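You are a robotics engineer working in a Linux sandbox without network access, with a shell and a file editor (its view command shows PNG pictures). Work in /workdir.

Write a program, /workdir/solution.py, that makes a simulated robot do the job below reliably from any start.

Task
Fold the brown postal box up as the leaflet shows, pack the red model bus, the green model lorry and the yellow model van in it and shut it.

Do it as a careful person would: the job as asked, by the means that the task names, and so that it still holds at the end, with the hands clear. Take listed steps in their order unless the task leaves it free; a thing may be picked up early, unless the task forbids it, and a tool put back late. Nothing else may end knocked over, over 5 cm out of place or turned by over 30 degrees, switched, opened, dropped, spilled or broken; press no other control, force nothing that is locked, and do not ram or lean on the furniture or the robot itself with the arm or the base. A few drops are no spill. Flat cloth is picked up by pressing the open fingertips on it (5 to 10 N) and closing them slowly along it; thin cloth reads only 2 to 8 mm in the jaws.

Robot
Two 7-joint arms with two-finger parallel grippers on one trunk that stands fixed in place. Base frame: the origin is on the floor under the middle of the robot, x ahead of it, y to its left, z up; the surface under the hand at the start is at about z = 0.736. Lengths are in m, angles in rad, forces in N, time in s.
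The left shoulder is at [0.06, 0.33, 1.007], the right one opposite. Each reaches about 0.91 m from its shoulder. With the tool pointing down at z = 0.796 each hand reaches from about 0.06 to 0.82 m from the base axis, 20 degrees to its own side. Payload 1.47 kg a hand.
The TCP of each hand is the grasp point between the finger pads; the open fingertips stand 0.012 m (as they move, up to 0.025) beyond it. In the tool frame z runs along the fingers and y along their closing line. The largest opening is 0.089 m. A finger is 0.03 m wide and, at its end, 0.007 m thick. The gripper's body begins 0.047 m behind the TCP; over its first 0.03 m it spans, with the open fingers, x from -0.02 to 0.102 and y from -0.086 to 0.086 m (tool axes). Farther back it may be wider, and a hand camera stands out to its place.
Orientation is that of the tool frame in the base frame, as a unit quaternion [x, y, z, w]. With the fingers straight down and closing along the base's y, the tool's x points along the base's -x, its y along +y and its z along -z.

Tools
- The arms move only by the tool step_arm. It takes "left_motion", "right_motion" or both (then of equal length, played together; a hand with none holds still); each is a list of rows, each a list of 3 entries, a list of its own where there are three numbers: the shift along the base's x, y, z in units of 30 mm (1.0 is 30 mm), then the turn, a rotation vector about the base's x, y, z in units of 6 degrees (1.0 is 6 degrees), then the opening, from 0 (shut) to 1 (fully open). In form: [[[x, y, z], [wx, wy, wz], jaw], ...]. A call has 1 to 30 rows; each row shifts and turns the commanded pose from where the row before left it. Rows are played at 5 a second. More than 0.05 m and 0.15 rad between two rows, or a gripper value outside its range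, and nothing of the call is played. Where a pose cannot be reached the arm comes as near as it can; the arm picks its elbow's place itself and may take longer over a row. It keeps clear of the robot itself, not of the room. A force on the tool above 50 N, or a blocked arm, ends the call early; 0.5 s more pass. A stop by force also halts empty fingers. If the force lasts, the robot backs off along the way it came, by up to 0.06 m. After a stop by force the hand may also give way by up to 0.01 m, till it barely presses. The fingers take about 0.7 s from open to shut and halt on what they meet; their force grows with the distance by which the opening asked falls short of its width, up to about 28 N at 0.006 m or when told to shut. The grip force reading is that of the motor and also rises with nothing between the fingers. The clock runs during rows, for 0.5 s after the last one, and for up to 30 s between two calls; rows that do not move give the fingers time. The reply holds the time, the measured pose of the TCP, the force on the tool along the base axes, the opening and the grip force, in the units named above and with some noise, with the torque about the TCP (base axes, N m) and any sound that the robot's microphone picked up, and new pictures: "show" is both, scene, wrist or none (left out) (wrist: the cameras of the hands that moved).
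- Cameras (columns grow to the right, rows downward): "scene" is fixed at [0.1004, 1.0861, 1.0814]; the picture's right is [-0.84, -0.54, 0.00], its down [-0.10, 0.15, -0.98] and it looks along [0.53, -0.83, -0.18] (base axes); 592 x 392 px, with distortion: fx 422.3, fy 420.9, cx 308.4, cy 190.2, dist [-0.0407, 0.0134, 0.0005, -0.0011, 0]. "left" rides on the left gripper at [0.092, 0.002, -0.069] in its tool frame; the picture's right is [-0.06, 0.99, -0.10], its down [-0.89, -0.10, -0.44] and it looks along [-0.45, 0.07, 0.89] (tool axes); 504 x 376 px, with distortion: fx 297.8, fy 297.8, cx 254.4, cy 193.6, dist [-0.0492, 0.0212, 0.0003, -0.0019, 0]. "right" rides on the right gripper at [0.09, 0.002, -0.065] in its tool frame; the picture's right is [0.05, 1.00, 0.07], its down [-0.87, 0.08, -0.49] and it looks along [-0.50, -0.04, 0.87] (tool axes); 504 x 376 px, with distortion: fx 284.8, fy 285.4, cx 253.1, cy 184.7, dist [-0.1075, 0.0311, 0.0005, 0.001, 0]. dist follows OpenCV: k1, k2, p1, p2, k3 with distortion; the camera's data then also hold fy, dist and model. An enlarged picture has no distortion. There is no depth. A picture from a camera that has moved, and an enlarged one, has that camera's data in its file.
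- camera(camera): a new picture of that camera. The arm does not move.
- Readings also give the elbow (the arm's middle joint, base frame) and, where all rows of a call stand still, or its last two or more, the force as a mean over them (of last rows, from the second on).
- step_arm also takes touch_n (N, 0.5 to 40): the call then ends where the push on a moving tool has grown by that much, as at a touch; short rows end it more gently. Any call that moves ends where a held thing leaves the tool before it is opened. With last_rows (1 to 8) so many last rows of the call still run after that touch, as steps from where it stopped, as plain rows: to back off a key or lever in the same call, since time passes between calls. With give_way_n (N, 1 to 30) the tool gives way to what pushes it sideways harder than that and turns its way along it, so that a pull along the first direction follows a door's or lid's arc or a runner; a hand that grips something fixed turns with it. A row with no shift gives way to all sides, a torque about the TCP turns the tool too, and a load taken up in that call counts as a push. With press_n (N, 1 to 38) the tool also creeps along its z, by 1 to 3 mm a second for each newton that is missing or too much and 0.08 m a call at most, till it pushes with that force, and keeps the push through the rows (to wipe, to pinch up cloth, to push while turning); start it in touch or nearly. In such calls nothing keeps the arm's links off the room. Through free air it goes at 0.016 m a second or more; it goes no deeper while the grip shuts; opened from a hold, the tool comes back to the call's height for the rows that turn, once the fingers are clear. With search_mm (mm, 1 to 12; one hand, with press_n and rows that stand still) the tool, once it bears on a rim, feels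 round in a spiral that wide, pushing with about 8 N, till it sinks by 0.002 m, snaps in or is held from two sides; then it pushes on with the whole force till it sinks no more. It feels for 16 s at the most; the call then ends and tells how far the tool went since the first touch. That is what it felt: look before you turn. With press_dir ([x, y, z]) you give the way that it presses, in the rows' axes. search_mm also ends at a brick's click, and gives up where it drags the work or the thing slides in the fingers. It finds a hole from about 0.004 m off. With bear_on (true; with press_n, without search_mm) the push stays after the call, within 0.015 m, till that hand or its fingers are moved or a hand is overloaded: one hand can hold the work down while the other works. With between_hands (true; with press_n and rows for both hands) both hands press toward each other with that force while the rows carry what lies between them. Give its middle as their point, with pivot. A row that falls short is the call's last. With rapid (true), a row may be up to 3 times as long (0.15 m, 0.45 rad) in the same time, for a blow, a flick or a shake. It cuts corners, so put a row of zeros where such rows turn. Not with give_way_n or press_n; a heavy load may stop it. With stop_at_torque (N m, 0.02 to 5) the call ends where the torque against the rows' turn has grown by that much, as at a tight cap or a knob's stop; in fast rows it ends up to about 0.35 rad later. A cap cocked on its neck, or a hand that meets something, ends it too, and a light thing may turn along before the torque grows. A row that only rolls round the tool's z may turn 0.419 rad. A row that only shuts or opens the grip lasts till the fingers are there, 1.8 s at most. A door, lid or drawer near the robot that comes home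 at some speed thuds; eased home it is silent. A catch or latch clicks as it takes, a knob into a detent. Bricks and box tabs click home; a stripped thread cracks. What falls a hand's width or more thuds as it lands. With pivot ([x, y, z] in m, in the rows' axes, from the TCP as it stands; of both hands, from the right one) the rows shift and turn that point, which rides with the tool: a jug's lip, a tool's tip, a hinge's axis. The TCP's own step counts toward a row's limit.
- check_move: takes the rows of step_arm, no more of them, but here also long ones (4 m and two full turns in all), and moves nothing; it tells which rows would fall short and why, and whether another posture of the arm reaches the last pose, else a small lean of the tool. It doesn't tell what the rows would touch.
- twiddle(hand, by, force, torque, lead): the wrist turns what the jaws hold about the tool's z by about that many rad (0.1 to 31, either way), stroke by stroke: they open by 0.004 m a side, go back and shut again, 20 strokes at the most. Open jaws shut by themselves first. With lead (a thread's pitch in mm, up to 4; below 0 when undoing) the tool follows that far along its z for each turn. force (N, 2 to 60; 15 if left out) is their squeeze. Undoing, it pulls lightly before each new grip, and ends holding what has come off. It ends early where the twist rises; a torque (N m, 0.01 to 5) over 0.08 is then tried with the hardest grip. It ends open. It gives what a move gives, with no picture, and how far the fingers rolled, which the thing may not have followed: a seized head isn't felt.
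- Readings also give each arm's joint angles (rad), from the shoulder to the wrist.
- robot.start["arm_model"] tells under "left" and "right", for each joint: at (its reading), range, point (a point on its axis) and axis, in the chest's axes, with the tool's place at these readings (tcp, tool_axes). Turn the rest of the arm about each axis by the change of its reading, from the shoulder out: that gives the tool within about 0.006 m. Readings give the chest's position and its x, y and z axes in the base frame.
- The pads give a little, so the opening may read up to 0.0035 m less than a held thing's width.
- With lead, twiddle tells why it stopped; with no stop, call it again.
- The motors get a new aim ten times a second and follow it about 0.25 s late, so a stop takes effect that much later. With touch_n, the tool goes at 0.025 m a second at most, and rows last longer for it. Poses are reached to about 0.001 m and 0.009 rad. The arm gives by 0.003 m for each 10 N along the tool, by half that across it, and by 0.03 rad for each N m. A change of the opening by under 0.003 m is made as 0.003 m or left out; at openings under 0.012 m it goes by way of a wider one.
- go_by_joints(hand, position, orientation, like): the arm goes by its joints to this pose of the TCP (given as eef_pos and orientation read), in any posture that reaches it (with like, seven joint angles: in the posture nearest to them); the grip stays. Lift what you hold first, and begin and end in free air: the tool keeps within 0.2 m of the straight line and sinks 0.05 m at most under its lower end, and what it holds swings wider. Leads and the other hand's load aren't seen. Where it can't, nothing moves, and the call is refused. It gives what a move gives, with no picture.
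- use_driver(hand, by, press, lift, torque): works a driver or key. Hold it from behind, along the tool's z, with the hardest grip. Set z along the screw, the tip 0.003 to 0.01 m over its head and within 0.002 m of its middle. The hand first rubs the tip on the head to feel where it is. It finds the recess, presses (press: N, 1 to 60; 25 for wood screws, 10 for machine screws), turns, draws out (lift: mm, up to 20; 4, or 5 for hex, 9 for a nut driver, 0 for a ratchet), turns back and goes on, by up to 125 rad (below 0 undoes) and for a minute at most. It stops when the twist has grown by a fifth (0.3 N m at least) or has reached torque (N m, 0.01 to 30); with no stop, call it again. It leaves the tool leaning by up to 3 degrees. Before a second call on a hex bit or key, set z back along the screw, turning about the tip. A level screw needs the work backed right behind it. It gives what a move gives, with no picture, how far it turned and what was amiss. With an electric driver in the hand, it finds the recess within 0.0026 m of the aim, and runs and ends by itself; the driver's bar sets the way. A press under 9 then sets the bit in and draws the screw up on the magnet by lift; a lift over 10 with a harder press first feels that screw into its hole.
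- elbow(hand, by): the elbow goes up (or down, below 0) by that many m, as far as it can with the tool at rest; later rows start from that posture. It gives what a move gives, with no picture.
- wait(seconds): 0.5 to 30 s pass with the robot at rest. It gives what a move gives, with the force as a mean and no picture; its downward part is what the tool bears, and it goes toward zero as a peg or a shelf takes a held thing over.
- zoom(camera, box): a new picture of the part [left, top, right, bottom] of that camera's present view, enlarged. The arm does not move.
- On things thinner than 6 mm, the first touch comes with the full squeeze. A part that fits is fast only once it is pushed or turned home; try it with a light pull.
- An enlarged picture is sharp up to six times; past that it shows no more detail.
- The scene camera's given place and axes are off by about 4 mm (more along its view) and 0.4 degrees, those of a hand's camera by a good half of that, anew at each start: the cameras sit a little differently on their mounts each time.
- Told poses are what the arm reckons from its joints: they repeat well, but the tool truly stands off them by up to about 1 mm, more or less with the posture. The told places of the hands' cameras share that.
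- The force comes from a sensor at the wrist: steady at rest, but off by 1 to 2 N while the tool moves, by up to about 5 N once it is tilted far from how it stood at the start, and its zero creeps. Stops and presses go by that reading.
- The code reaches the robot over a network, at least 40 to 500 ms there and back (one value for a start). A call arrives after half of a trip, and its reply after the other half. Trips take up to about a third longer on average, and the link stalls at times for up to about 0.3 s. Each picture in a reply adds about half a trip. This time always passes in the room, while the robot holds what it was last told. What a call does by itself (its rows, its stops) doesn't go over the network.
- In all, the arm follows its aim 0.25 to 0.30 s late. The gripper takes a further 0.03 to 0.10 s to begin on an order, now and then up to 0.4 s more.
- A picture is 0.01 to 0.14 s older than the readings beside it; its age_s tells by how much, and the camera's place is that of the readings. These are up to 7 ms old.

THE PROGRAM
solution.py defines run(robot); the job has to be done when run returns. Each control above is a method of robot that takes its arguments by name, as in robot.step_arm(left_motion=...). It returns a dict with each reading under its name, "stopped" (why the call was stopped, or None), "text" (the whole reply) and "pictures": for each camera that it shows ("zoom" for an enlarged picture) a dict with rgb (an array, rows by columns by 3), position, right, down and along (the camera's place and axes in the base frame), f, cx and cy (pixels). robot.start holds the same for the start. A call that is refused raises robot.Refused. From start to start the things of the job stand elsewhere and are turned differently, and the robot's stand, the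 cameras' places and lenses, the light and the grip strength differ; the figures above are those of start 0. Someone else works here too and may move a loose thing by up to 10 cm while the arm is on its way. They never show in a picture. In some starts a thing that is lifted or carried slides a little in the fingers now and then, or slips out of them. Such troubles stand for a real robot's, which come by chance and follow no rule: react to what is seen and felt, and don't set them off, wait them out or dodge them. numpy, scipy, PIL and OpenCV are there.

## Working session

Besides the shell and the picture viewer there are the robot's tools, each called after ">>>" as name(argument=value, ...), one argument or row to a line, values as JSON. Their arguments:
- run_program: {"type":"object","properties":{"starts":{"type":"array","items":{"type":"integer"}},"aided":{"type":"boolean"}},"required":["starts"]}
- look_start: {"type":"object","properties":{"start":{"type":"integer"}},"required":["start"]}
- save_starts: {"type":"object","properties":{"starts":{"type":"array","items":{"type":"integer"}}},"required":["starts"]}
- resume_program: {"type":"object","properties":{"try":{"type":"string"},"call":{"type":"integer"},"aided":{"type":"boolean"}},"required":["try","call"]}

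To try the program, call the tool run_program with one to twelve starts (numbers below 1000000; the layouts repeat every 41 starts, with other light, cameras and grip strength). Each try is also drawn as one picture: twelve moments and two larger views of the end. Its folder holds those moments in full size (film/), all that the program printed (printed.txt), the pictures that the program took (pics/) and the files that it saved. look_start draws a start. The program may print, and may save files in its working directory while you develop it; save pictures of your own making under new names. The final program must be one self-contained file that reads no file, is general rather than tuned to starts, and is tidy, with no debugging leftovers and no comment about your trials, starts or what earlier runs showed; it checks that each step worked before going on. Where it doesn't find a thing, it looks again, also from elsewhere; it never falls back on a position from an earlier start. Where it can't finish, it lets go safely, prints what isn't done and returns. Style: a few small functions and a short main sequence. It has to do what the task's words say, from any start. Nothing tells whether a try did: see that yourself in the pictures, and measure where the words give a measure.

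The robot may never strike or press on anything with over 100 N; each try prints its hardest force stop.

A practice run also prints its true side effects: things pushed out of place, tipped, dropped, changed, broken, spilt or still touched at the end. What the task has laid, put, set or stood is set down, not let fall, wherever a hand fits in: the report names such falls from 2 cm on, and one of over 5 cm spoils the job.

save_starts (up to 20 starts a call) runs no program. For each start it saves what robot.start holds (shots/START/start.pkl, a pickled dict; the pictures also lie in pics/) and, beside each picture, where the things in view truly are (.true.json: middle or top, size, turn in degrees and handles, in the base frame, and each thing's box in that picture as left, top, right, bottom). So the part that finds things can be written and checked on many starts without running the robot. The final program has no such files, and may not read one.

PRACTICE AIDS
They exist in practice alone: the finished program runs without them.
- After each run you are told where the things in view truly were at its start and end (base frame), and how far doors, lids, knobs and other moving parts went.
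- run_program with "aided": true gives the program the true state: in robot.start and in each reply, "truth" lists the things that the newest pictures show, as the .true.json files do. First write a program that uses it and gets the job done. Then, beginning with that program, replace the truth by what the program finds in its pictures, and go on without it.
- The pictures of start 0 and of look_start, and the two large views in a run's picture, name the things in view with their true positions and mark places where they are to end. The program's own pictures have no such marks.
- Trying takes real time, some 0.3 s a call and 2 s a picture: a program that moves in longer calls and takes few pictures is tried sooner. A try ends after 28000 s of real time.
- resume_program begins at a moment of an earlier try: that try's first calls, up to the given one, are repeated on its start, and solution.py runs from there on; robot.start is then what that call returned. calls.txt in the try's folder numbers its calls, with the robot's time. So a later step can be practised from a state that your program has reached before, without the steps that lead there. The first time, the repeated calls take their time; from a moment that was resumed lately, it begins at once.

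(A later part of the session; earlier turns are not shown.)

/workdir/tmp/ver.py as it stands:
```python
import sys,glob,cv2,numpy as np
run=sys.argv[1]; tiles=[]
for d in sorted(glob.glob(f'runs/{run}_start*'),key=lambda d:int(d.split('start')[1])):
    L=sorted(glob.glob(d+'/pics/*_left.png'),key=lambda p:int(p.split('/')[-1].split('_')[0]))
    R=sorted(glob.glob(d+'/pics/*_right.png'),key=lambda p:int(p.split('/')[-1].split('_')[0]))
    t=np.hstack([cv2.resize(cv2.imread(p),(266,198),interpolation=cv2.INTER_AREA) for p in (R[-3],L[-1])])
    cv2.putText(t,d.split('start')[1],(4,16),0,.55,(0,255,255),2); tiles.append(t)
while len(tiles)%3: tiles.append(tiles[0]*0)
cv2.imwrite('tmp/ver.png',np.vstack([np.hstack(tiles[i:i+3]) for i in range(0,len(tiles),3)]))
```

>>> run_program(
  starts=[3038,3040,3042,3043,3044,3047,3048,3049,3050,3051,3054,3055],
)

```text
start 3038: the program ran to its end; ended at 932 s after 384 calls; force stops 0; side effects: none; picture: runs/063_start3038/film.png
truly, at the start (base frame, m): brown postal box middle [0.47, 0.114, 0.745], turned -87.0 degrees; red model bus middle [0.377, -0.203, 0.763], turned 48.0 degrees; brown postal box inside top [0.471, 0.114, 0.747], turned -87.0 degrees; green model lorry middle [0.431, -0.237, 0.764], turned -119.0 degrees; yellow model van middle [0.509, -0.253, 0.763], turned -168.0 degrees; brown postal box front wall middle [0.373, 0.109, 0.745], turned to -0.0 degrees (shut 90.0, open 0.0); brown postal box wall top middle [0.344, 0.108, 0.745], turned to -0.0 degrees (shut 90.0, open 0.0); model board middle [0.449, -0.241, 0.748], turned 50.0 degrees; brown postal box inner wall middle [0.315, 0.107, 0.745], turned to -0.0 degrees (shut 90.0, open 0.0); brown postal box right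 front ear middle [0.377, -0.002, 0.745], turned to -0.0 degrees (shut 90.0, open 0.0); brown postal box left front ear middle [0.367, 0.221, 0.745], turned to -0.0 degrees (shut 90.0, open 0.0); brown postal box right side middle [0.475, 0.002, 0.745], turned to -0.0 degrees (shut 90.0, open 0.0); brown postal box left side middle [0.465, 0.226, 0.745], turned to -0.0 degrees (shut 90.0, open 0.0); brown postal box back wall middle [0.567, 0.118, 0.745], turned to -0.0 degrees (shut 90.0, open 0.0); light tent light switch middle [0.538, -0.508, 0.845], turned to -10.0 degrees (shut -10.0, open 10.0); brown postal box right back ear middle [0.571, 0.006, 0.745], turned to 0.0 degrees (shut 90.0, open 0.0)
truly, at the end (base frame, m): brown postal box right lid wing middle [0.376, 0.028, 0.775], turned to 98.2 degrees (shut 90.0, open 0.0); brown postal box left lid wing middle [0.376, 0.187, 0.775], turned to 97.3 degrees (shut 90.0, open 0.0); brown postal box right side middle [0.372, 0.021, 0.771], turned to 89.5 degrees (shut 90.0, open 0.0); brown postal box left side middle [0.373, 0.194, 0.771], turned to 89.9 degrees (shut 90.0, open 0.0); brown postal box lid middle [0.378, 0.107, 0.794], turned to 93.4 degrees (shut 90.0, open 0.0); brown postal box back wall middle [0.444, 0.107, 0.771], turned to 88.7 degrees (shut 90.0, open 0.0); brown postal box wall top middle [0.304, 0.108, 0.797], turned to 85.9 degrees (shut 90.0, open 0.0); brown postal box lid flap middle [0.312, 0.108, 0.77], turned to 86.5 degrees (shut 90.0, open 0.0); brown postal box inner wall middle [0.307, 0.108, 0.772], turned to 93.3 degrees (shut 90.0, open 0.0); brown postal box front wall middle [0.3, 0.108, 0.771], turned to 89.5 degrees (shut 90.0, open 0.0); model board middle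 [0.45, -0.241, 0.748], turned 50.0 degrees; small yellow t-shirt middle [0.584, 0.553, 0.774], its own corners (two of the hem, then the upper outer ends) [[0.531, 0.536, 0.745], [0.542, 0.599, 0.745], [0.564, 0.648, 0.745], [0.629, 0.537, 0.745]], the middle of its top edge [0.571, 0.604, 0.777], 21% lying open
truly, parts that move: brown postal box front wall turns from 90 (shut) to 0 (open) degrees: -0 at the start, -0 to 90.6 on the way, 89.5 at the end; brown postal box wall top turns from 90 (shut) to 0 (open) degrees: -0 at the start, -1.8 to 87.2 on the way, 85.9 at the end; brown postal box inner wall turns from 90 (shut) to 0 (open) degrees: -0 at the start, -0 to 144.9 on the way, 93.3 at the end; brown postal box right front ear turns from 90 (shut) to 0 (open) degrees: -0 at the start, -50.3 to 157.4 on the way, 89.6 at the end; brown postal box left front ear turns from 90 (shut) to 0 (open) degrees: -0 at the start, -33.1 to 159.2 on the way, 89.6 at the end; brown postal box right side turns from 90 (shut) to 0 (open) degrees: -0 at the start, -0 to 152.4 on the way, 89.5 at the end; brown postal box left side turns from 90 (shut) to 0 (open) degrees: -0 at the start, -0 to 148.1 on the way, 89.9 at the end; brown postal box back wall turns from 90 (shut) to 0 (open) degrees: -0 at the start, -0.1 to 90.5 on the way, 88.7 at the end

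start 3040: the program ran to its end; ended at 1007 s after 400 calls; force stops 0; side effects: none; picture: runs/063_start3040/film.png
truly, at the start (base frame, m): brown postal box middle [0.549, 0.142, 0.737], turned -111.0 degrees; red model bus middle [0.626, -0.08, 0.757], turned 112.0 degrees; brown postal box inside top [0.55, 0.142, 0.739], turned -111.0 degrees; green model lorry middle [0.582, -0.126, 0.756], turned -85.0 degrees; yellow model van middle [0.524, -0.117, 0.756], turned 95.0 degrees; brown postal box inner wall middle [0.404, 0.197, 0.737], turned to -0.0 degrees (shut 90.0, open 0.0); brown postal box wall top middle [0.43, 0.187, 0.737], turned to -0.0 degrees (shut 90.0, open 0.0); brown postal box front wall middle [0.457, 0.177, 0.737], turned to -0.0 degrees (shut 90.0, open 0.0); brown postal box left front ear middle [0.497, 0.282, 0.737], turned to -0.0 degrees (shut 90.0, open 0.0); brown postal box right front ear middle [0.418, 0.072, 0.737], turned to -0.0 degrees (shut 90.0, open 0.0); brown postal box left side middle [0.588, 0.248, 0.737], turned to -0.0 degrees (shut 90.0, open 0.0); brown postal box right side middle [0.509, 0.037, 0.737], turned to -0.0 degrees (shut 90.0, open 0.0); light tent light switch middle [0.616, -0.368, 0.837], turned to -10.0 degrees (shut -10.0, open 10.0); model board middle [0.585, -0.108, 0.741], turned -72.0 degrees; brown postal box back wall middle [0.64, 0.108, 0.737], turned to -0.0 degrees (shut 90.0, open 0.0); brown postal box left back ear middle [0.679, 0.213, 0.737], turned to 0.0 degrees (shut 90.0, open 0.0)
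truly, at the end (base frame, m): brown postal box left lid wing middle [0.429, 0.234, 0.767], turned to 99.2 degrees (shut 90.0, open 0.0); brown postal box right lid wing middle [0.427, 0.076, 0.767], turned to 99.1 degrees (shut 90.0, open 0.0); brown postal box left side middle [0.425, 0.242, 0.763], turned to 89.6 degrees (shut 90.0, open 0.0); brown postal box right side middle [0.424, 0.068, 0.763], turned to 89.5 degrees (shut 90.0, open 0.0); brown postal box lid middle [0.43, 0.155, 0.786], turned to 93.1 degrees (shut 90.0, open 0.0); brown postal box back wall middle [0.497, 0.154, 0.763], turned to 89.1 degrees (shut 90.0, open 0.0); brown postal box wall top middle [0.356, 0.156, 0.789], turned to 86.5 degrees (shut 90.0, open 0.0); brown postal box lid flap middle [0.364, 0.156, 0.762], turned to 87.0 degrees (shut 90.0, open 0.0); brown postal box inner wall middle [0.36, 0.156, 0.764], turned to 92.7 degrees (shut 90.0, open 0.0); brown postal box front wall middle [0.353, 0.156, 0.763], turned to 89.4 degrees (shut 90.0, open 0.0); model board middle [0.584, -0.108, 0.741], turned -72.0 degrees
truly, parts that move: brown postal box inner wall turns from 90 (shut) to 0 (open) degrees: -0 at the start, -0.5 to 146.6 on the way, 92.7 at the end; brown postal box wall top turns from 90 (shut) to 0 (open) degrees: -0 at the start, -1 to 87.7 on the way, 86.5 at the end; brown postal box front wall turns from 90 (shut) to 0 (open) degrees: -0 at the start, -0 to 90.6 on the way, 89.4 at the end; brown postal box left front ear turns from 90 (shut) to 0 (open) degrees: -0 at the start, -33.6 to 158.3 on the way, 89.6 at the end; brown postal box right front ear turns from 90 (shut) to 0 (open) degrees: -0 at the start, -40 to 159.1 on the way, 89.6 at the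 end; brown postal box left side turns from 90 (shut) to 0 (open) degrees: -0 at the start, -0 to 148.2 on the way, 89.6 at the end; brown postal box right side turns from 90 (shut) to 0 (open) degrees: -0 at the start, -0 to 149.7 on the way, 89.5 at the end; light tent light switch turns from -10 (shut) to 10 (open) degrees: -10 at the start, -10 to -10 on the way, -10 at the end

start 3042: the program ran to its end; ended at 855 s after 382 calls; force stops 0; side effects: none; picture: runs/063_start3042/film.png
truly, at the start (base frame, m): brown postal box middle [0.414, 0.157, 0.747], turned -83.0 degrees; red model bus middle [0.522, -0.08, 0.765], turned 102.0 degrees; brown postal box inside top [0.416, 0.157, 0.748], turned -83.0 degrees; green model lorry middle [0.45, -0.09, 0.766], turned 39.0 degrees; yellow model van middle [0.38, -0.109, 0.765], turned 108.0 degrees; brown postal box back wall middle [0.511, 0.169, 0.747], turned to -0.0 degrees (shut 90.0, open 0.0); brown postal box left side middle [0.401, 0.269, 0.747], turned to -0.0 degrees (shut 90.0, open 0.0); brown postal box right side middle [0.427, 0.046, 0.747], turned to -0.0 degrees (shut 90.0, open 0.0); brown postal box front wall middle [0.317, 0.146, 0.747], turned to -0.0 degrees (shut 90.0, open 0.0); brown postal box left back ear middle [0.497, 0.28, 0.747], turned to 0.0 degrees (shut 90.0, open 0.0); brown postal box right back ear middle [0.523, 0.057, 0.747], turned to 0.0 degrees (shut 90.0, open 0.0); brown postal box wall top middle [0.289, 0.142, 0.747], turned to -0.0 degrees (shut 90.0, open 0.0); brown postal box left front ear middle [0.304, 0.257, 0.747], turned to -0.0 degrees (shut 90.0, open 0.0); brown postal box right front ear middle [0.33, 0.035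, 0.747], turned to -0.0 degrees (shut 90.0, open 0.0); brown postal box lid middle [0.602, 0.179, 0.747], turned to 0.0 degrees (shut 90.0, open 0.0); brown postal box inner wall middle [0.26, 0.139, 0.747], turned to -0.0 degrees (shut 90.0, open 0.0)
truly, at the end (base frame, m): brown postal box right lid wing middle [0.423, 0.065, 0.776], turned to 96.3 degrees (shut 90.0, open 0.0); brown postal box left lid wing middle [0.424, 0.225, 0.776], turned to 96.9 degrees (shut 90.0, open 0.0); brown postal box left side middle [0.422, 0.232, 0.772], turned to 89.5 degrees (shut 90.0, open 0.0); brown postal box right side middle [0.42, 0.059, 0.772], turned to 89.4 degrees (shut 90.0, open 0.0); brown postal box lid middle [0.426, 0.145, 0.795], turned to 92.0 degrees (shut 90.0, open 0.0); brown postal box back wall middle [0.493, 0.145, 0.772], turned to 90.0 degrees (shut 90.0, open 0.0); brown postal box wall top middle [0.353, 0.146, 0.798], turned to 85.8 degrees (shut 90.0, open 0.0); brown postal box lid flap middle [0.36, 0.146, 0.772], turned to 88.2 degrees (shut 90.0, open 0.0); brown postal box inner wall middle [0.356, 0.146, 0.773], turned to 93.4 degrees (shut 90.0, open 0.0); model board middle [0.445, -0.091, 0.75], turned -76.0 degrees; brown postal box front wall middle [0.349, 0.146, 0.772], turned to 89.4 degrees (shut 90.0, open 0.0); postal box leaflet middle [0.713, 0.573, 0.878], turned -91.0 degrees
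truly, parts that move: brown postal box back wall turns from 90 (shut) to 0 (open) degrees: -0 at the start, -0.7 to 90.5 on the way, 90 at the end; brown postal box left side turns from 90 (shut) to 0 (open) degrees: -0 at the start, -0 to 146.8 on the way, 89.5 at the end; brown postal box right side turns from 90 (shut) to 0 (open) degrees: -0 at the start, -0 to 152.5 on the way, 89.4 at the end; brown postal box front wall turns from 90 (shut) to 0 (open) degrees: -0 at the start, -0 to 90.6 on the way, 89.4 at the end; brown postal box left back ear turns from 90 (shut) to 0 (open) degrees: 0 at the start, -27.9 to 159.6 on the way, 89.6 at the end; brown postal box right back ear turns from 90 (shut) to 0 (open) degrees: 0 at the start, -50.7 to 158.9 on the way, 89.6 at the end; brown postal box wall top turns from 90 (shut) to 0 (open) degrees: -0 at the start, -0.2 to 87.1 on the way, 85.8 at the end; brown postal box left front ear turns from 90 (shut) to 0 (open) degrees: -0 at the start, -27.9 to 160.5 on the way, 89.6 at the end

start 3043: the program ran to its end; ended at 1025 s after 422 calls; force stops 0; side effects: none; picture: runs/063_start3043/film.png
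truly, at the start (base frame, m): brown postal box middle [0.463, 0.141, 0.747], turned 8.0 degrees; red model bus middle [0.522, -0.145, 0.765], turned 91.0 degrees; brown postal box inside top [0.463, 0.143, 0.748], turned 8.0 degrees; green model lorry middle [0.463, -0.134, 0.765], turned 81.0 degrees; yellow model van middle [0.382, -0.151, 0.766], turned 152.0 degrees; brown postal box back wall middle [0.45, 0.237, 0.747], turned to -0.0 degrees (shut 90.0, open 0.0); brown postal box left back ear middle [0.339, 0.221, 0.747], turned to 0.0 degrees (shut 90.0, open 0.0); brown postal box left side middle [0.352, 0.125, 0.747], turned to -0.0 degrees (shut 90.0, open 0.0); model board middle [0.445, -0.144, 0.75], turned -84.0 degrees; brown postal box lid middle [0.437, 0.328, 0.747], turned to 0.0 degrees (shut 90.0, open 0.0); brown postal box left lid wing middle [0.336, 0.317, 0.747], turned to 0.0 degrees (shut 90.0, open 0.0); brown postal box right back ear middle [0.561, 0.252, 0.747], turned to 0.0 degrees (shut 90.0, open 0.0); brown postal box right side middle [0.574, 0.157, 0.747], turned to -0.0 degrees (shut 90.0, open 0.0); brown postal box front wall middle [0.477, 0.045, 0.747], turned to -0.0 degrees (shut 90.0, open 0.0); brown postal box right lid wing middle [0.536, 0.346, 0.747], turned to 0.0 degrees (shut 90.0, open 0.0); brown postal box left front ear middle [0.366, 0.029, 0.747], turned to -0.0 degrees (shut 90.0, open 0.0)
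truly, at the end (base frame, m): brown postal box middle [0.336, 0.098, 0.747], turned -87.0 degrees; brown postal box left back ear middle [0.401, 0.16, 0.772], turned to 89.4 degrees (shut 90.0, open 0.0); brown postal box right lid wing middle [0.345, 0.02, 0.778], turned to 99.8 degrees (shut 90.0, open 0.0); brown postal box left lid wing middle [0.336, 0.178, 0.778], turned to 97.6 degrees (shut 90.0, open 0.0); brown postal box right side middle [0.341, 0.011, 0.772], turned to 89.5 degrees (shut 90.0, open 0.0); brown postal box left side middle [0.331, 0.185, 0.772], turned to 89.5 degrees (shut 90.0, open 0.0); brown postal box lid middle [0.343, 0.098, 0.797], turned to 93.2 degrees (shut 90.0, open 0.0); brown postal box back wall middle [0.409, 0.102, 0.772], turned to 87.6 degrees (shut 90.0, open 0.0); brown postal box wall top middle [0.268, 0.094, 0.798], turned to 86.1 degrees (shut 90.0, open 0.0); model board middle [0.443, -0.151, 0.75], turned -86.0 degrees; brown postal box lid flap middle [0.276, 0.095, 0.775], turned to 86.6 degrees (shut 90.0, open 0.0); brown postal box inner wall middle [0.272, 0.094, 0.773], turned to 93.0 degrees (shut 90.0, open 0.0); brown postal box front wall middle [0.265, 0.094, 0.772], turned to 89.4 degrees (shut 90.0, open 0.0); small yellow t-shirt middle [0.502, 0.586, 0.775], its own corners (two of the hem, then the upper outer ends) [[0.449, 0.568, 0.747], [0.459, 0.631, 0.746], [0.481, 0.681, 0.746], [0.547, 0.57, 0.746]], the middle of its top edge [0.489, 0.637, 0.778], 21% lying open
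truly, parts that move: brown postal box back wall turns from 90 (shut) to 0 (open) degrees: -0 at the start, -1 to 90.5 on the way, 87.6 at the end; brown postal box left back ear turns from 90 (shut) to 0 (open) degrees: 0 at the start, -37.7 to 159.1 on the way, 89.4 at the end; brown postal box left side turns from 90 (shut) to 0 (open) degrees: -0 at the start, -0 to 149.2 on the way, 89.5 at the end; brown postal box lid turns from 90 (shut) to 0 (open) degrees: 0 at the start, -0.5 to 93.2 on the way, 93.2 at the end; brown postal box left lid wing turns from 90 (shut) to 0 (open) degrees: 0 at the start, 0 to 166.3 on the way, 97.6 at the end; brown postal box right back ear turns from 90 (shut) to 0 (open) degrees: 0 at the start, -56.4 to 158.5 on the way, 89.4 at the end; brown postal box right side turns from 90 (shut) to 0 (open) degrees: -0 at the start, -0 to 154.1 on the way, 89.5 at the end; brown postal box front wall turns from 90 (shut) to 0 (open) degrees: -0 at the start, -0 to 90.6 on the way, 89.4 at the end

start 3044: the program ran to its end; ended at 985 s after 378 calls; force stops 0; side effects: none; picture: runs/063_start3044/film.png
truly, at the start (base frame, m): brown postal box middle [0.493, 0.104, 0.739], turned -89.0 degrees; red model bus middle [0.558, -0.148, 0.759], turned 84.0 degrees; brown postal box inside top [0.495, 0.104, 0.74], turned -89.0 degrees; green model lorry middle [0.505, -0.127, 0.758], turned 84.0 degrees; yellow model van middle [0.441, -0.12, 0.758], turned 61.0 degrees; light tent light switch middle [0.447, -0.49, 0.842], turned to -10.0 degrees (shut -10.0, open 10.0); model board middle [0.492, -0.129, 0.742], turned -108.0 degrees; brown postal box wall top middle [0.367, 0.101, 0.739], turned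 to -0.0 degrees (shut 90.0, open 0.0); brown postal box front wall middle [0.396, 0.101, 0.739], turned to -0.0 degrees (shut 90.0, open 0.0); brown postal box inner wall middle [0.339, 0.1, 0.739], turned to -0.0 degrees (shut 90.0, open 0.0); brown postal box right front ear middle [0.398, -0.011, 0.739], turned to -0.0 degrees (shut 90.0, open 0.0); brown postal box left front ear middle [0.393, 0.213, 0.739], turned to -0.0 degrees (shut 90.0, open 0.0); brown postal box right side middle [0.496, -0.009, 0.739], turned to -0.0 degrees (shut 90.0, open 0.0); brown postal box left side middle [0.491, 0.216, 0.739], turned to -0.0 degrees (shut 90.0, open 0.0); brown postal box right back ear middle [0.593, -0.006, 0.739], turned to 0.0 degrees (shut 90.0, open 0.0); brown postal box back wall middle [0.591, 0.106, 0.739], turned to -0.0 degrees (shut 90.0, open 0.0)
truly, at the end (base frame, m): brown postal box right lid wing middle [0.389, 0.036, 0.77], turned to 99.3 degrees (shut 90.0, open 0.0); brown postal box left lid wing middle [0.39, 0.194, 0.77], turned to 97.3 degrees (shut 90.0, open 0.0); brown postal box right side middle [0.385, 0.028, 0.764], turned to 89.5 degrees (shut 90.0, open 0.0); brown postal box left side middle [0.386, 0.201, 0.764], turned to 90.0 degrees (shut 90.0, open 0.0); brown postal box lid middle [0.392, 0.114, 0.789], turned to 93.3 degrees (shut 90.0, open 0.0); brown postal box back wall middle [0.458, 0.114, 0.764], turned to 87.6 degrees (shut 90.0, open 0.0); brown postal box wall top middle [0.317, 0.115, 0.79], turned to 86.6 degrees (shut 90.0, open 0.0); brown postal box lid flap middle [0.325, 0.115, 0.767], turned to 86.4 degrees (shut 90.0, open 0.0); brown postal box inner wall middle [0.32, 0.115, 0.765], turned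 to 92.6 degrees (shut 90.0, open 0.0); brown postal box front wall middle [0.313, 0.115, 0.764], turned to 89.4 degrees (shut 90.0, open 0.0); model board middle [0.491, -0.129, 0.742], turned -108.0 degrees; small yellow t-shirt middle [0.612, 0.575, 0.767], its own corners (two of the hem, then the upper outer ends) [[0.558, 0.56, 0.739], [0.572, 0.622, 0.739], [0.597, 0.671, 0.738], [0.656, 0.555, 0.738]], the middle of its top edge [0.602, 0.626, 0.77], 21% lying open
truly, parts that move: light tent light switch turns from -10 (shut) to 10 (open) degrees: -10 at the start, -10 to -10 on the way, -10 at the end; brown postal box wall top turns from 90 (shut) to 0 (open) degrees: -0 at the start, -0 to 87.8 on the way, 86.6 at the end; brown postal box front wall turns from 90 (shut) to 0 (open) degrees: -0 at the start, -0 to 90.6 on the way, 89.4 at the end; brown postal box inner wall turns from 90 (shut) to 0 (open) degrees: -0 at the start, -0 to 140.4 on the way, 92.6 at the end; brown postal box right front ear turns from 90 (shut) to 0 (open) degrees: -0 at the start, -43.7 to 158.7 on the way, 89.6 at the end; brown postal box left front ear turns from 90 (shut) to 0 (open) degrees: -0 at the start, -47.4 to 157.7 on the way, 89.6 at the end; brown postal box right side turns from 90 (shut) to 0 (open) degrees: -0 at the start, -0 to 150.7 on the way, 89.5 at the end; brown postal box left side turns from 90 (shut) to 0 (open) degrees: -0 at the start, -0 to 151.6 on the way, 90 at the end

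start 3047: the program ran to its end; ended at 994 s after 437 calls; force stops 0; side effects: none; picture: runs/063_start3047/film.png
truly, at the start (base frame, m): brown postal box middle [0.5, 0.122, 0.749], turned 13.0 degrees; red model bus middle [0.466, -0.129, 0.769], turned -52.0 degrees; brown postal box inside top [0.5, 0.123, 0.751], turned 13.0 degrees; green model lorry middle [0.408, -0.156, 0.767], turned 138.0 degrees; yellow model van middle [0.396, -0.229, 0.768], turned 121.0 degrees; model board middle [0.42, -0.184, 0.752], turned -43.0 degrees; brown postal box left side middle [0.391, 0.096, 0.749], turned to -0.0 degrees (shut 90.0, open 0.0); brown postal box left back ear middle [0.369, 0.19, 0.749], turned to 0.0 degrees (shut 90.0, open 0.0); brown postal box left front ear middle [0.414, 0.001, 0.749], turned to -0.0 degrees (shut 90.0, open 0.0); brown postal box back wall middle [0.478, 0.216, 0.749], turned to -0.0 degrees (shut 90.0, open 0.0); brown postal box inner wall middle [0.536, -0.029, 0.749], turned to -0.0 degrees (shut 90.0, open 0.0); brown postal box left lid wing middle [0.357, 0.285, 0.749], turned to 0.0 degrees (shut 90.0, open 0.0); brown postal box front wall middle [0.523, 0.027, 0.749], turned to -0.0 degrees (shut 90.0, open 0.0); brown postal box wall top middle [0.529, -0.001, 0.749], turned to -0.0 degrees (shut 90.0, open 0.0); brown postal box lid middle [0.457, 0.306, 0.749], turned to 0.0 degrees (shut 90.0, open 0.0); light tent middle [0.613, -0.628, 1.033], turned -80.0 degrees
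truly, at the end (base frame, m): brown postal box middle [0.35, 0.091, 0.749], turned -90.0 degrees; brown postal box right lid wing middle [0.354, 0.012, 0.78], turned to 98.0 degrees (shut 90.0, open 0.0); brown postal box left lid wing middle [0.354, 0.171, 0.78], turned to 97.6 degrees (shut 90.0, open 0.0); brown postal box left back ear middle [0.418, 0.15, 0.775], turned to 89.5 degrees (shut 90.0, open 0.0); brown postal box right side middle [0.35, 0.005, 0.775], turned to 89.4 degrees (shut 90.0, open 0.0); brown postal box left side middle [0.349, 0.178, 0.775], turned to 89.9 degrees (shut 90.0, open 0.0); brown postal box lid middle [0.357, 0.091, 0.8], turned to 93.1 degrees (shut 90.0, open 0.0); brown postal box back wall middle [0.422, 0.092, 0.775], turned to 87.6 degrees (shut 90.0, open 0.0); brown postal box wall top middle [0.281, 0.091, 0.801], turned to 86.4 degrees (shut 90.0, open 0.0); brown postal box lid flap middle [0.289, 0.091, 0.778], turned to 86.6 degrees (shut 90.0, open 0.0); brown postal box inner wall middle [0.285, 0.091, 0.776], turned to 92.7 degrees (shut 90.0, open 0.0); brown postal box front wall middle [0.278, 0.091, 0.775], turned to 89.4 degrees (shut 90.0, open 0.0); model board middle [0.417, -0.187, 0.752], turned -42.0 degrees
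truly, parts that move: brown postal box left side turns from 90 (shut) to 0 (open) degrees: -0 at the start, -0 to 148.2 on the way, 89.9 at the end; brown postal box left back ear turns from 90 (shut) to 0 (open) degrees: 0 at the start, -33.7 to 159.6 on the way, 89.5 at the end; brown postal box left front ear turns from 90 (shut) to 0 (open) degrees: -0 at the start, -33.8 to 158.5 on the way, 89.6 at the end; brown postal box back wall turns from 90 (shut) to 0 (open) degrees: -0 at the start, -0.1 to 90.5 on the way, 87.6 at the end; brown postal box inner wall turns from 90 (shut) to 0 (open) degrees: -0 at the start, -0 to 144.9 on the way, 92.7 at the end; brown postal box left lid wing turns from 90 (shut) to 0 (open) degrees: 0 at the start, 0 to 166.6 on the way, 97.6 at the end; brown postal box front wall turns from 90 (shut) to 0 (open) degrees: -0 at the start, -0 to 90.6 on the way, 89.4 at the end; brown postal box wall top turns from 90 (shut) to 0 (open) degrees: -0 at the start, -1.7 to 87.6 on the way, 86.4 at the end

start 3048: the program ran to its end; ended at 945 s after 401 calls; force stops 0; side effects: none; picture: runs/063_start3048/film.png
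truly, at the start (base frame, m): brown postal box middle [0.475, 0.155, 0.741], turned -107.0 degrees; red model bus middle [0.503, -0.203, 0.759], turned 132.0 degrees; brown postal box inside top [0.476, 0.154, 0.742], turned -107.0 degrees; green model lorry middle [0.457, -0.246, 0.759], turned -55.0 degrees; yellow model van middle [0.567, -0.183, 0.76], turned -62.0 degrees; brown postal box back wall middle [0.568, 0.126, 0.741], turned to -0.0 degrees (shut 90.0, open 0.0); brown postal box right side middle [0.441, 0.048, 0.741], turned to -0.0 degrees (shut 90.0, open 0.0); brown postal box right back ear middle [0.534, 0.019, 0.741], turned to 0.0 degrees (shut 90.0, open 0.0); brown postal box front wall middle [0.382, 0.184, 0.741], turned to -0.0 degrees (shut 90.0, open 0.0); brown postal box left side middle [0.508, 0.262, 0.741], turned to -0.0 degrees (shut 90.0, open 0.0); brown postal box right front ear middle [0.348, 0.077, 0.741], turned to -0.0 degrees (shut 90.0, open 0.0); brown postal box wall top middle [0.354, 0.192, 0.741], turned to -0.0 degrees (shut 90.0, open 0.0); brown postal box left back ear middle [0.6, 0.233, 0.741], turned to 0.0 degrees (shut 90.0, open 0.0); brown postal box lid middle [0.656, 0.099, 0.741], turned to 0.0 degrees (shut 90.0, open 0.0); brown postal box inner wall middle [0.327, 0.201, 0.741], turned to -0.0 degrees (shut 90.0, open 0.0); brown postal box left front ear middle [0.415, 0.291, 0.741], turned to -0.0 degrees (shut 90.0, open 0.0)
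truly, at the end (base frame, m): brown postal box right lid wing middle [0.396, 0.044, 0.772], turned to 99.9 degrees (shut 90.0, open 0.0); brown postal box left lid wing middle [0.395, 0.203, 0.771], turned to 96.4 degrees (shut 90.0, open 0.0); brown postal box right side middle [0.392, 0.036, 0.767], turned to 89.5 degrees (shut 90.0, open 0.0); brown postal box left side middle [0.391, 0.209, 0.767], turned to 89.7 degrees (shut 90.0, open 0.0); brown postal box lid middle [0.399, 0.123, 0.791], turned to 93.6 degrees (shut 90.0, open 0.0); brown postal box back wall middle [0.464, 0.123, 0.767], turned to 87.6 degrees (shut 90.0, open 0.0); brown postal box wall top middle [0.323, 0.122, 0.792], turned to 86.1 degrees (shut 90.0, open 0.0); brown postal box lid flap middle [0.331, 0.122, 0.768], turned to 86.2 degrees (shut 90.0, open 0.0); brown postal box inner wall middle [0.327, 0.122, 0.767], turned to 93.1 degrees (shut 90.0, open 0.0); brown postal box front wall middle [0.32, 0.122, 0.767], turned to 89.4 degrees (shut 90.0, open 0.0); model board middle [0.507, -0.212, 0.744], turned 114.0 degrees
truly, parts that move: brown postal box back wall turns from 90 (shut) to 0 (open) degrees: -0 at the start, -0.1 to 90.5 on the way, 87.6 at the end; brown postal box right side turns from 90 (shut) to 0 (open) degrees: -0 at the start, -0 to 150.3 on the way, 89.5 at the end; brown postal box right back ear turns from 90 (shut) to 0 (open) degrees: 0 at the start, -42.2 to 159.7 on the way, 89.4 at the end; brown postal box front wall turns from 90 (shut) to 0 (open) degrees: -0 at the start, -0.1 to 90.6 on the way, 89.4 at the end; brown postal box left side turns from 90 (shut) to 0 (open) degrees: -0 at the start, -0 to 146.9 on the way, 89.7 at the end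; brown postal box right front ear turns from 90 (shut) to 0 (open) degrees: -0 at the start, -42.3 to 159.2 on the way, 89.6 at the end; brown postal box wall top turns from 90 (shut) to 0 (open) degrees: -0 at the start, -1.9 to 87.3 on the way, 86.1 at the end; brown postal box left back ear turns from 90 (shut) to 0 (open) degrees: 0 at the start, -27.9 to 162.6 on the way, 89.5 at the end

start 3049: the program ran to its end; ended at 891 s after 401 calls; force stops 0; side effects: none; picture: runs/063_start3049/film.png
truly, at the start (base frame, m): brown postal box middle [0.497, 0.066, 0.739], turned -95.0 degrees; red model bus middle [0.481, -0.18, 0.759], turned -120.0 degrees; brown postal box inside top [0.499, 0.066, 0.741], turned -95.0 degrees; green model lorry middle [0.426, -0.191, 0.759], turned 84.0 degrees; yellow model van middle [0.366, -0.149, 0.757], turned -159.0 degrees; brown postal box front wall middle [0.4, 0.075, 0.739], turned to -0.0 degrees (shut 90.0, open 0.0); brown postal box wall top middle [0.372, 0.078, 0.739], turned to -0.0 degrees (shut 90.0, open 0.0); brown postal box inner wall middle [0.343, 0.08, 0.739], turned to -0.0 degrees (shut 90.0, open 0.0); brown postal box right front ear middle [0.389, -0.037, 0.739], turned to -0.0 degrees (shut 90.0, open 0.0); brown postal box left front ear middle [0.411, 0.186, 0.739], turned to -0.0 degrees (shut 90.0, open 0.0); model board middle [0.422, -0.162, 0.742], turned -86.0 degrees; brown postal box right side middle [0.486, -0.046, 0.739], turned to -0.0 degrees (shut 90.0, open 0.0); brown postal box left side middle [0.508, 0.177, 0.739], turned to -0.0 degrees (shut 90.0, open 0.0); brown postal box back wall middle [0.594, 0.056, 0.739], turned to -0.0 degrees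 (shut 90.0, open 0.0); brown postal box right back ear middle [0.583, -0.055, 0.739], turned to 0.0 degrees (shut 90.0, open 0.0); light tent light switch middle [0.661, -0.429, 0.839], turned to -10.0 degrees (shut -10.0, open 10.0)
truly, at the end (base frame, m): brown postal box right lid wing middle [0.383, 0.05, 0.77], turned to 97.0 degrees (shut 90.0, open 0.0); brown postal box left lid wing middle [0.379, 0.209, 0.77], turned to 97.3 degrees (shut 90.0, open 0.0); brown postal box right side middle [0.378, 0.043, 0.765], turned to 89.5 degrees (shut 90.0, open 0.0); brown postal box left side middle [0.375, 0.216, 0.765], turned to 89.5 degrees (shut 90.0, open 0.0); brown postal box lid middle [0.384, 0.13, 0.789], turned to 93.4 degrees (shut 90.0, open 0.0); brown postal box back wall middle [0.449, 0.131, 0.765], turned to 87.6 degrees (shut 90.0, open 0.0); brown postal box wall top middle [0.308, 0.128, 0.79], turned to 86.7 degrees (shut 90.0, open 0.0); brown postal box lid flap middle [0.317, 0.128, 0.767], turned to 86.3 degrees (shut 90.0, open 0.0); brown postal box inner wall middle [0.312, 0.128, 0.765], turned to 92.5 degrees (shut 90.0, open 0.0); brown postal box front wall middle [0.305, 0.128, 0.765], turned to 89.4 degrees (shut 90.0, open 0.0); model board middle [0.422, -0.162, 0.742], turned -86.0 degrees
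truly, parts that move: brown postal box front wall turns from 90 (shut) to 0 (open) degrees: -0 at the start, -0 to 90.6 on the way, 89.4 at the end; brown postal box wall top turns from 90 (shut) to 0 (open) degrees: -0 at the start, -1.9 to 88 on the way, 86.7 at the end; brown postal box inner wall turns from 90 (shut) to 0 (open) degrees: -0 at the start, -0 to 144.9 on the way, 92.5 at the end; brown postal box right front ear turns from 90 (shut) to 0 (open) degrees: -0 at the start, -47.1 to 160.9 on the way, 89.6 at the end; brown postal box left front ear turns from 90 (shut) to 0 (open) degrees: -0 at the start, -45.4 to 158 on the way, 89.6 at the end; brown postal box right side turns from 90 (shut) to 0 (open) degrees: -0 at the start, -0 to 151.6 on the way, 89.5 at the end; brown postal box left side turns from 90 (shut) to 0 (open) degrees: -0 at the start, -0 to 151.1 on the way, 89.5 at the end; brown postal box back wall turns from 90 (shut) to 0 (open) degrees: -0 at the start, -0 to 90.5 on the way, 87.6 at the end

start 3050: the program ran to its end; ended at 874 s after 369 calls; force stops 0; side effects: none; picture: runs/063_start3050/film.png
truly, at the start (base frame, m): brown postal box middle [0.466, 0.165, 0.75], turned -75.0 degrees; red model bus middle [0.493, -0.156, 0.769], turned -4.0 degrees; brown postal box inside top [0.468, 0.165, 0.752], turned -75.0 degrees; green model lorry middle [0.506, -0.108, 0.77], turned -27.0 degrees; yellow model van middle [0.486, -0.034, 0.769], turned -24.0 degrees; brown postal box left side middle [0.437, 0.273, 0.75], turned to -0.0 degrees (shut 90.0, open 0.0); brown postal box left back ear middle [0.531, 0.298, 0.75], turned to 0.0 degrees (shut 90.0, open 0.0); model board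 middle [0.497, -0.102, 0.753], turned 177.0 degrees; brown postal box back wall middle [0.56, 0.19, 0.75], turned to -0.0 degrees (shut 90.0, open 0.0); light tent light switch middle [0.504, -0.388, 0.851], turned to -10.0 degrees (shut -10.0, open 10.0); brown postal box left front ear middle [0.343, 0.248, 0.75], turned to -0.0 degrees (shut 90.0, open 0.0); brown postal box front wall middle [0.372, 0.14, 0.75], turned to -0.0 degrees (shut 90.0, open 0.0); brown postal box left lid wing middle [0.626, 0.312, 0.75], turned to 0.0 degrees (shut 90.0, open 0.0); brown postal box wall top middle [0.344, 0.133, 0.75], turned to -0.0 degrees (shut 90.0, open 0.0); brown postal box lid middle [0.649, 0.214, 0.75], turned to 0.0 degrees (shut 90.0, open 0.0); brown postal box right side middle [0.495, 0.057, 0.75], turned to -0.0 degrees (shut 90.0, open 0.0)
truly, at the end (base frame, m): brown postal box left lid wing middle [0.428, 0.233, 0.781], turned to 97.0 degrees (shut 90.0, open 0.0); brown postal box right lid wing middle [0.427, 0.074, 0.781], turned to 96.4 degrees (shut 90.0, open 0.0); brown postal box left side middle [0.423, 0.241, 0.776], turned to 89.5 degrees (shut 90.0, open 0.0); brown postal box right side middle [0.423, 0.067, 0.776], turned to 89.5 degrees (shut 90.0, open 0.0); brown postal box lid middle [0.43, 0.154, 0.8], turned to 93.6 degrees (shut 90.0, open 0.0); brown postal box back wall middle [0.496, 0.154, 0.776], turned to 87.6 degrees (shut 90.0, open 0.0); brown postal box wall top middle [0.354, 0.154, 0.801], turned to 86.6 degrees (shut 90.0, open 0.0); brown postal box lid flap middle [0.363, 0.154, 0.777], turned to 86.2 degrees (shut 90.0, open 0.0); brown postal box inner wall middle [0.358, 0.154, 0.776], turned to 92.6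 degrees (shut 90.0, open 0.0); brown postal box front wall middle [0.351, 0.154, 0.776], turned to 89.4 degrees (shut 90.0, open 0.0); model board middle [0.497, -0.102, 0.753], turned 177.0 degrees
truly, parts that move: brown postal box left side turns from 90 (shut) to 0 (open) degrees: -0 at the start, -0 to 147.3 on the way, 89.5 at the end; brown postal box left back ear turns from 90 (shut) to 0 (open) degrees: 0 at the start, -29.8 to 159.2 on the way, 89.4 at the end; brown postal box back wall turns from 90 (shut) to 0 (open) degrees: -0 at the start, -0.2 to 90.5 on the way, 87.6 at the end; light tent light switch turns from -10 (shut) to 10 (open) degrees: -10 at the start, -10 to -10 on the way, -10 at the end; brown postal box left front ear turns from 90 (shut) to 0 (open) degrees: -0 at the start, -29.9 to 159.7 on the way, 89.6 at the end; brown postal box front wall turns from 90 (shut) to 0 (open) degrees: -0 at the start, -0 to 90.6 on the way, 89.4 at the end; brown postal box left lid wing turns from 90 (shut) to 0 (open) degrees: 0 at the start, 0 to 165.9 on the way, 97 at the end; brown postal box wall top turns from 90 (shut) to 0 (open) degrees: -0 at the start, -0 to 87.9 on the way, 86.6 at the end

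start 3051: the program ran to its end; ended at 1047 s after 393 calls; force stops 0; side effects: none; picture: runs/063_start3051/film.png
truly, at the start (base frame, m): brown postal box middle [0.419, 0.15, 0.741], turned -79.0 degrees; red model bus middle [0.42, -0.1, 0.759], turned -74.0 degrees; brown postal box inside top [0.42, 0.15, 0.743], turned -79.0 degrees; green model lorry middle [0.472, -0.079, 0.759], turned -74.0 degrees; yellow model van middle [0.521, -0.061, 0.76], turned 94.0 degrees; brown postal box left side middle [0.397, 0.26, 0.741], turned to -0.0 degrees (shut 90.0, open 0.0); brown postal box back wall middle [0.514, 0.168, 0.741], turned to -0.0 degrees (shut 90.0, open 0.0); brown postal box left back ear middle [0.492, 0.278, 0.741], turned to 0.0 degrees (shut 90.0, open 0.0); brown postal box front wall middle [0.323, 0.131, 0.741], turned to -0.0 degrees (shut 90.0, open 0.0); brown postal box left front ear middle [0.302, 0.241, 0.741], turned to -0.0 degrees (shut 90.0, open 0.0); brown postal box wall top middle [0.295, 0.126, 0.741], turned to -0.0 degrees (shut 90.0, open 0.0); brown postal box right side middle [0.44, 0.04, 0.741], turned to -0.0 degrees (shut 90.0, open 0.0); light tent light switch middle [0.464, -0.423, 0.845], turned to -10.0 degrees (shut -10.0, open 10.0); model board middle [0.473, -0.087, 0.744], turned 106.0 degrees; brown postal box inner wall middle [0.267, 0.12, 0.741], turned to -0.0 degrees (shut 90.0, open 0.0); brown postal box right back ear middle [0.535, 0.058, 0.741], turned to 0.0 degrees (shut 90.0, open 0.0)
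truly, at the end (base frame, m): brown postal box middle [0.419, 0.144, 0.741], turned -90.0 degrees; brown postal box right lid wing middle [0.422, 0.066, 0.77], turned to 100.3 degrees (shut 90.0, open 0.0); brown postal box left lid wing middle [0.422, 0.224, 0.77], turned to 97.7 degrees (shut 90.0, open 0.0); brown postal box right side middle [0.418, 0.058, 0.767], turned to 89.5 degrees (shut 90.0, open 0.0); brown postal box left side middle [0.419, 0.231, 0.767], turned to 89.7 degrees (shut 90.0, open 0.0); brown postal box lid middle [0.424, 0.144, 0.789], turned to 93.1 degrees (shut 90.0, open 0.0); brown postal box back wall middle [0.491, 0.144, 0.767], turned to 89.4 degrees (shut 90.0, open 0.0); brown postal box wall top middle [0.35, 0.145, 0.793], turned to 86.4 degrees (shut 90.0, open 0.0); model board middle [0.472, -0.087, 0.744], turned 106.0 degrees; brown postal box inner wall middle [0.354, 0.145, 0.768], turned to 92.8 degrees (shut 90.0, open 0.0); brown postal box lid flap middle [0.358, 0.145, 0.766], turned to 87.0 degrees (shut 90.0, open 0.0); brown postal box front wall middle [0.347, 0.145, 0.767], turned to 89.4 degrees (shut 90.0, open 0.0); postal box leaflet middle [0.711, 0.596, 0.872], turned -86.0 degrees; small yellow t-shirt middle [0.498, 0.653, 0.77], its own corners (two of the hem, then the upper outer ends) [[0.446, 0.632, 0.741], [0.453, 0.695, 0.741], [0.472, 0.746, 0.741], [0.544, 0.639, 0.741]], the middle of its top edge [0.482, 0.703, 0.773], 21% lying open
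truly, parts that move: brown postal box left side turns from 90 (shut) to 0 (open) degrees: -0 at the start, -0 to 150.1 on the way, 89.7 at the end; brown postal box back wall turns from 90 (shut) to 0 (open) degrees: -0 at the start, -0 to 90.5 on the way, 89.4 at the end; brown postal box left back ear turns from 90 (shut) to 0 (open) degrees: 0 at the start, -41.3 to 158.8 on the way, 89.6 at the end; brown postal box front wall turns from 90 (shut) to 0 (open) degrees: -0 at the start, -0 to 90.6 on the way, 89.4 at the end; brown postal box left front ear turns from 90 (shut) to 0 (open) degrees: -0 at the start, -41.3 to 158.2 on the way, 89.6 at the end; brown postal box wall top turns from 90 (shut) to 0 (open) degrees: -0 at the start, -1.9 to 87.5 on the way, 86.4 at the end; brown postal box right side turns from 90 (shut) to 0 (open) degrees: -0 at the start, -0 to 148.6 on the way, 89.5 at the end; light tent light switch turns from -10 (shut) to 10 (open) degrees: -10 at the start, -10 to -10 on the way, -10 at the end
A step was broken off: the lorry is not in the grip.

start 3054: the program ran to its end; ended at 871 s after 388 calls; force stops 0; side effects: none; picture: runs/063_start3054/film.png
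truly, at the start (base frame, m): brown postal box middle [0.451, 0.075, 0.738], turned -68.0 degrees; red model bus middle [0.542, -0.209, 0.757], turned -142.0 degrees; brown postal box inside top [0.452, 0.076, 0.74], turned -68.0 degrees; green model lorry middle [0.585, -0.261, 0.757], turned 66.0 degrees; yellow model van middle [0.612, -0.321, 0.757], turned -126.0 degrees; brown postal box left side middle [0.408, 0.179, 0.738], turned to -0.0 degrees (shut 90.0, open 0.0); brown postal box left back ear middle [0.498, 0.215, 0.738], turned to 0.0 degrees (shut 90.0, open 0.0); brown postal box back wall middle [0.541, 0.112, 0.738], turned to -0.0 degrees (shut 90.0, open 0.0); model board middle [0.576, -0.267, 0.741], turned 41.0 degrees; light tent light switch middle [0.499, -0.54, 0.841], turned to -10.0 degrees (shut -10.0, open 10.0); brown postal box left front ear middle [0.318, 0.143, 0.738], turned to -0.0 degrees (shut 90.0, open 0.0); brown postal box left lid wing middle [0.591, 0.241, 0.738], turned to 0.0 degrees (shut 90.0, open 0.0); brown postal box front wall middle [0.36, 0.039, 0.738], turned to -0.0 degrees (shut 90.0, open 0.0); brown postal box lid middle [0.626, 0.146, 0.738], turned to 0.0 degrees (shut 90.0, open 0.0); brown postal box right side middle [0.493, -0.029, 0.738], turned to -0.0 degrees (shut 90.0, open 0.0); brown postal box wall top middle [0.334, 0.028, 0.738], turned to -0.0 degrees (shut 90.0, open 0.0)
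truly, at the end (base frame, m): brown postal box left lid wing middle [0.373, 0.195, 0.77], turned to 97.3 degrees (shut 90.0, open 0.0); brown postal box right lid wing middle [0.374, 0.036, 0.77], turned to 97.3 degrees (shut 90.0, open 0.0); brown postal box left side middle [0.369, 0.203, 0.764], turned to 89.5 degrees (shut 90.0, open 0.0); brown postal box right side middle [0.37, 0.029, 0.764], turned to 89.5 degrees (shut 90.0, open 0.0); brown postal box lid middle [0.376, 0.116, 0.789], turned to 92.5 degrees (shut 90.0, open 0.0); brown postal box back wall middle [0.442, 0.116, 0.764], turned to 87.6 degrees (shut 90.0, open 0.0); brown postal box wall top middle [0.301, 0.115, 0.79], turned to 86.1 degrees (shut 90.0, open 0.0); brown postal box lid flap middle [0.309, 0.116, 0.768], turned to 87.2 degrees (shut 90.0, open 0.0); brown postal box inner wall middle [0.304, 0.116, 0.765], turned to 93.1 degrees (shut 90.0, open 0.0); brown postal box front wall middle [0.297, 0.115, 0.764], turned to 89.4 degrees (shut 90.0, open 0.0); small yellow t-shirt middle [0.54, 0.54, 0.767], its own corners (two of the hem, then the upper outer ends) [[0.487, 0.52, 0.738], [0.495, 0.583, 0.738], [0.514, 0.634, 0.738], [0.586, 0.526, 0.738]], the middle of its top edge [0.524, 0.59, 0.77], 21% lying open; model board middle [0.576, -0.267, 0.741], turned 41.0 degrees
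truly, parts that move: brown postal box left side turns from 90 (shut) to 0 (open) degrees: -0 at the start, -0 to 148 on the way, 89.5 at the end; brown postal box left back ear turns from 90 (shut) to 0 (open) degrees: 0 at the start, -32.6 to 159.5 on the way, 89.4 at the end; brown postal box back wall turns from 90 (shut) to 0 (open) degrees: -0 at the start, -1 to 90.5 on the way, 87.6 at the end; light tent light switch turns from -10 (shut) to 10 (open) degrees: -10 at the start, -10 to -10 on the way, -10 at the end; brown postal box left front ear turns from 90 (shut) to 0 (open) degrees: -0 at the start, -32.7 to 159.8 on the way, 89.6 at the end; brown postal box left lid wing turns from 90 (shut) to 0 (open) degrees: 0 at the start, 0 to 166.4 on the way, 97.3 at the end; brown postal box front wall turns from 90 (shut) to 0 (open) degrees: -0 at the start, -0 to 90.6 on the way, 89.4 at the end; brown postal box lid turns from 90 (shut) to 0 (open) degrees: 0 at the start, -0.1 to 92.5 on the way, 92.5 at the end

start 3055: the program ran to its end; ended at 907 s after 390 calls; force stops 0; side effects: none; picture: runs/063_start3055/film.png
truly, at the start (base frame, m): brown postal box middle [0.402, 0.159, 0.751], turned -75.0 degrees; red model bus middle [0.424, -0.084, 0.768], turned -173.0 degrees; brown postal box inside top [0.404, 0.16, 0.752], turned -75.0 degrees; green model lorry middle [0.415, -0.141, 0.769], turned 160.0 degrees; yellow model van middle [0.374, -0.218, 0.769], turned -127.0 degrees; model board middle [0.407, -0.157, 0.753], turned -7.0 degrees; light tent light switch middle [0.426, -0.409, 0.851], turned to -10.0 degrees (shut -10.0, open 10.0); brown postal box right front ear middle [0.337, 0.026, 0.751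], turned to -0.0 degrees (shut 90.0, open 0.0); brown postal box right side middle [0.431, 0.051, 0.751], turned to -0.0 degrees (shut 90.0, open 0.0); brown postal box back wall middle [0.496, 0.184, 0.751], turned to -0.0 degrees (shut 90.0, open 0.0); brown postal box left side middle [0.374, 0.268, 0.751], turned to -0.0 degrees (shut 90.0, open 0.0); brown postal box left back ear middle [0.467, 0.292, 0.751], turned to 0.0 degrees (shut 90.0, open 0.0); brown postal box front wall middle [0.308, 0.134, 0.751], turned to -0.0 degrees (shut 90.0, open 0.0); brown postal box right back ear middle [0.524, 0.076, 0.751], turned to 0.0 degrees (shut 90.0, open 0.0); brown postal box left front ear middle [0.279, 0.243, 0.751], turned to -0.0 degrees (shut 90.0, open 0.0); brown postal box wall top middle [0.28, 0.127, 0.751], turned to -0.0 degrees (shut 90.0, open 0.0)
truly, at the end (base frame, m): brown postal box middle [0.374, 0.108, 0.751], turned -90.0 degrees; brown postal box right lid wing middle [0.378, 0.029, 0.782], turned to 98.6 degrees (shut 90.0, open 0.0); brown postal box left lid wing middle [0.379, 0.187, 0.782], turned to 97.7 degrees (shut 90.0, open 0.0); brown postal box right side middle [0.374, 0.021, 0.776], turned to 89.5 degrees (shut 90.0, open 0.0); brown postal box left side middle [0.374, 0.195, 0.776], turned to 89.6 degrees (shut 90.0, open 0.0); brown postal box lid middle [0.381, 0.108, 0.801], turned to 93.2 degrees (shut 90.0, open 0.0); brown postal box back wall middle [0.447, 0.108, 0.776], turned to 87.6 degrees (shut 90.0, open 0.0); brown postal box wall top middle [0.306, 0.108, 0.802], turned to 86.8 degrees (shut 90.0, open 0.0); brown postal box lid flap middle [0.314, 0.108, 0.779], turned to 86.6 degrees (shut 90.0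, open 0.0); brown postal box inner wall middle [0.309, 0.108, 0.777], turned to 92.4 degrees (shut 90.0, open 0.0); brown postal box front wall middle [0.302, 0.108, 0.776], turned to 89.4 degrees (shut 90.0, open 0.0); model board middle [0.407, -0.156, 0.753], turned -7.0 degrees; light tent light switch middle [0.426, -0.409, 0.851], turned to -10.0 degrees (shut -10.0, open 10.0)
truly, parts that move: light tent light switch turns from -10 (shut) to 10 (open) degrees: -10 at the start, -10 to -10 on the way, -10 at the end; brown postal box right front ear turns from 90 (shut) to 0 (open) degrees: -0 at the start, -53.4 to 158.3 on the way, 89.6 at the end; brown postal box right side turns from 90 (shut) to 0 (open) degrees: -0 at the start, -0 to 153.3 on the way, 89.5 at the end; brown postal box back wall turns from 90 (shut) to 0 (open) degrees: -0 at the start, -0.7 to 90.5 on the way, 87.6 at the end; brown postal box left side turns from 90 (shut) to 0 (open) degrees: -0 at the start, -0 to 147.7 on the way, 89.6 at the end; brown postal box left back ear turns from 90 (shut) to 0 (open) degrees: 0 at the start, -31.5 to 159.5 on the way, 89.4 at the end; brown postal box front wall turns from 90 (shut) to 0 (open) degrees: -0 at the start, -0 to 90.6 on the way, 89.4 at the end; brown postal box right back ear turns from 90 (shut) to 0 (open) degrees: 0 at the start, -53.4 to 158.5 on the way, 89.4 at the end
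```

```bash
cd /workdir; python3 tmp/ver.py 063
```

```text
(no output)
```

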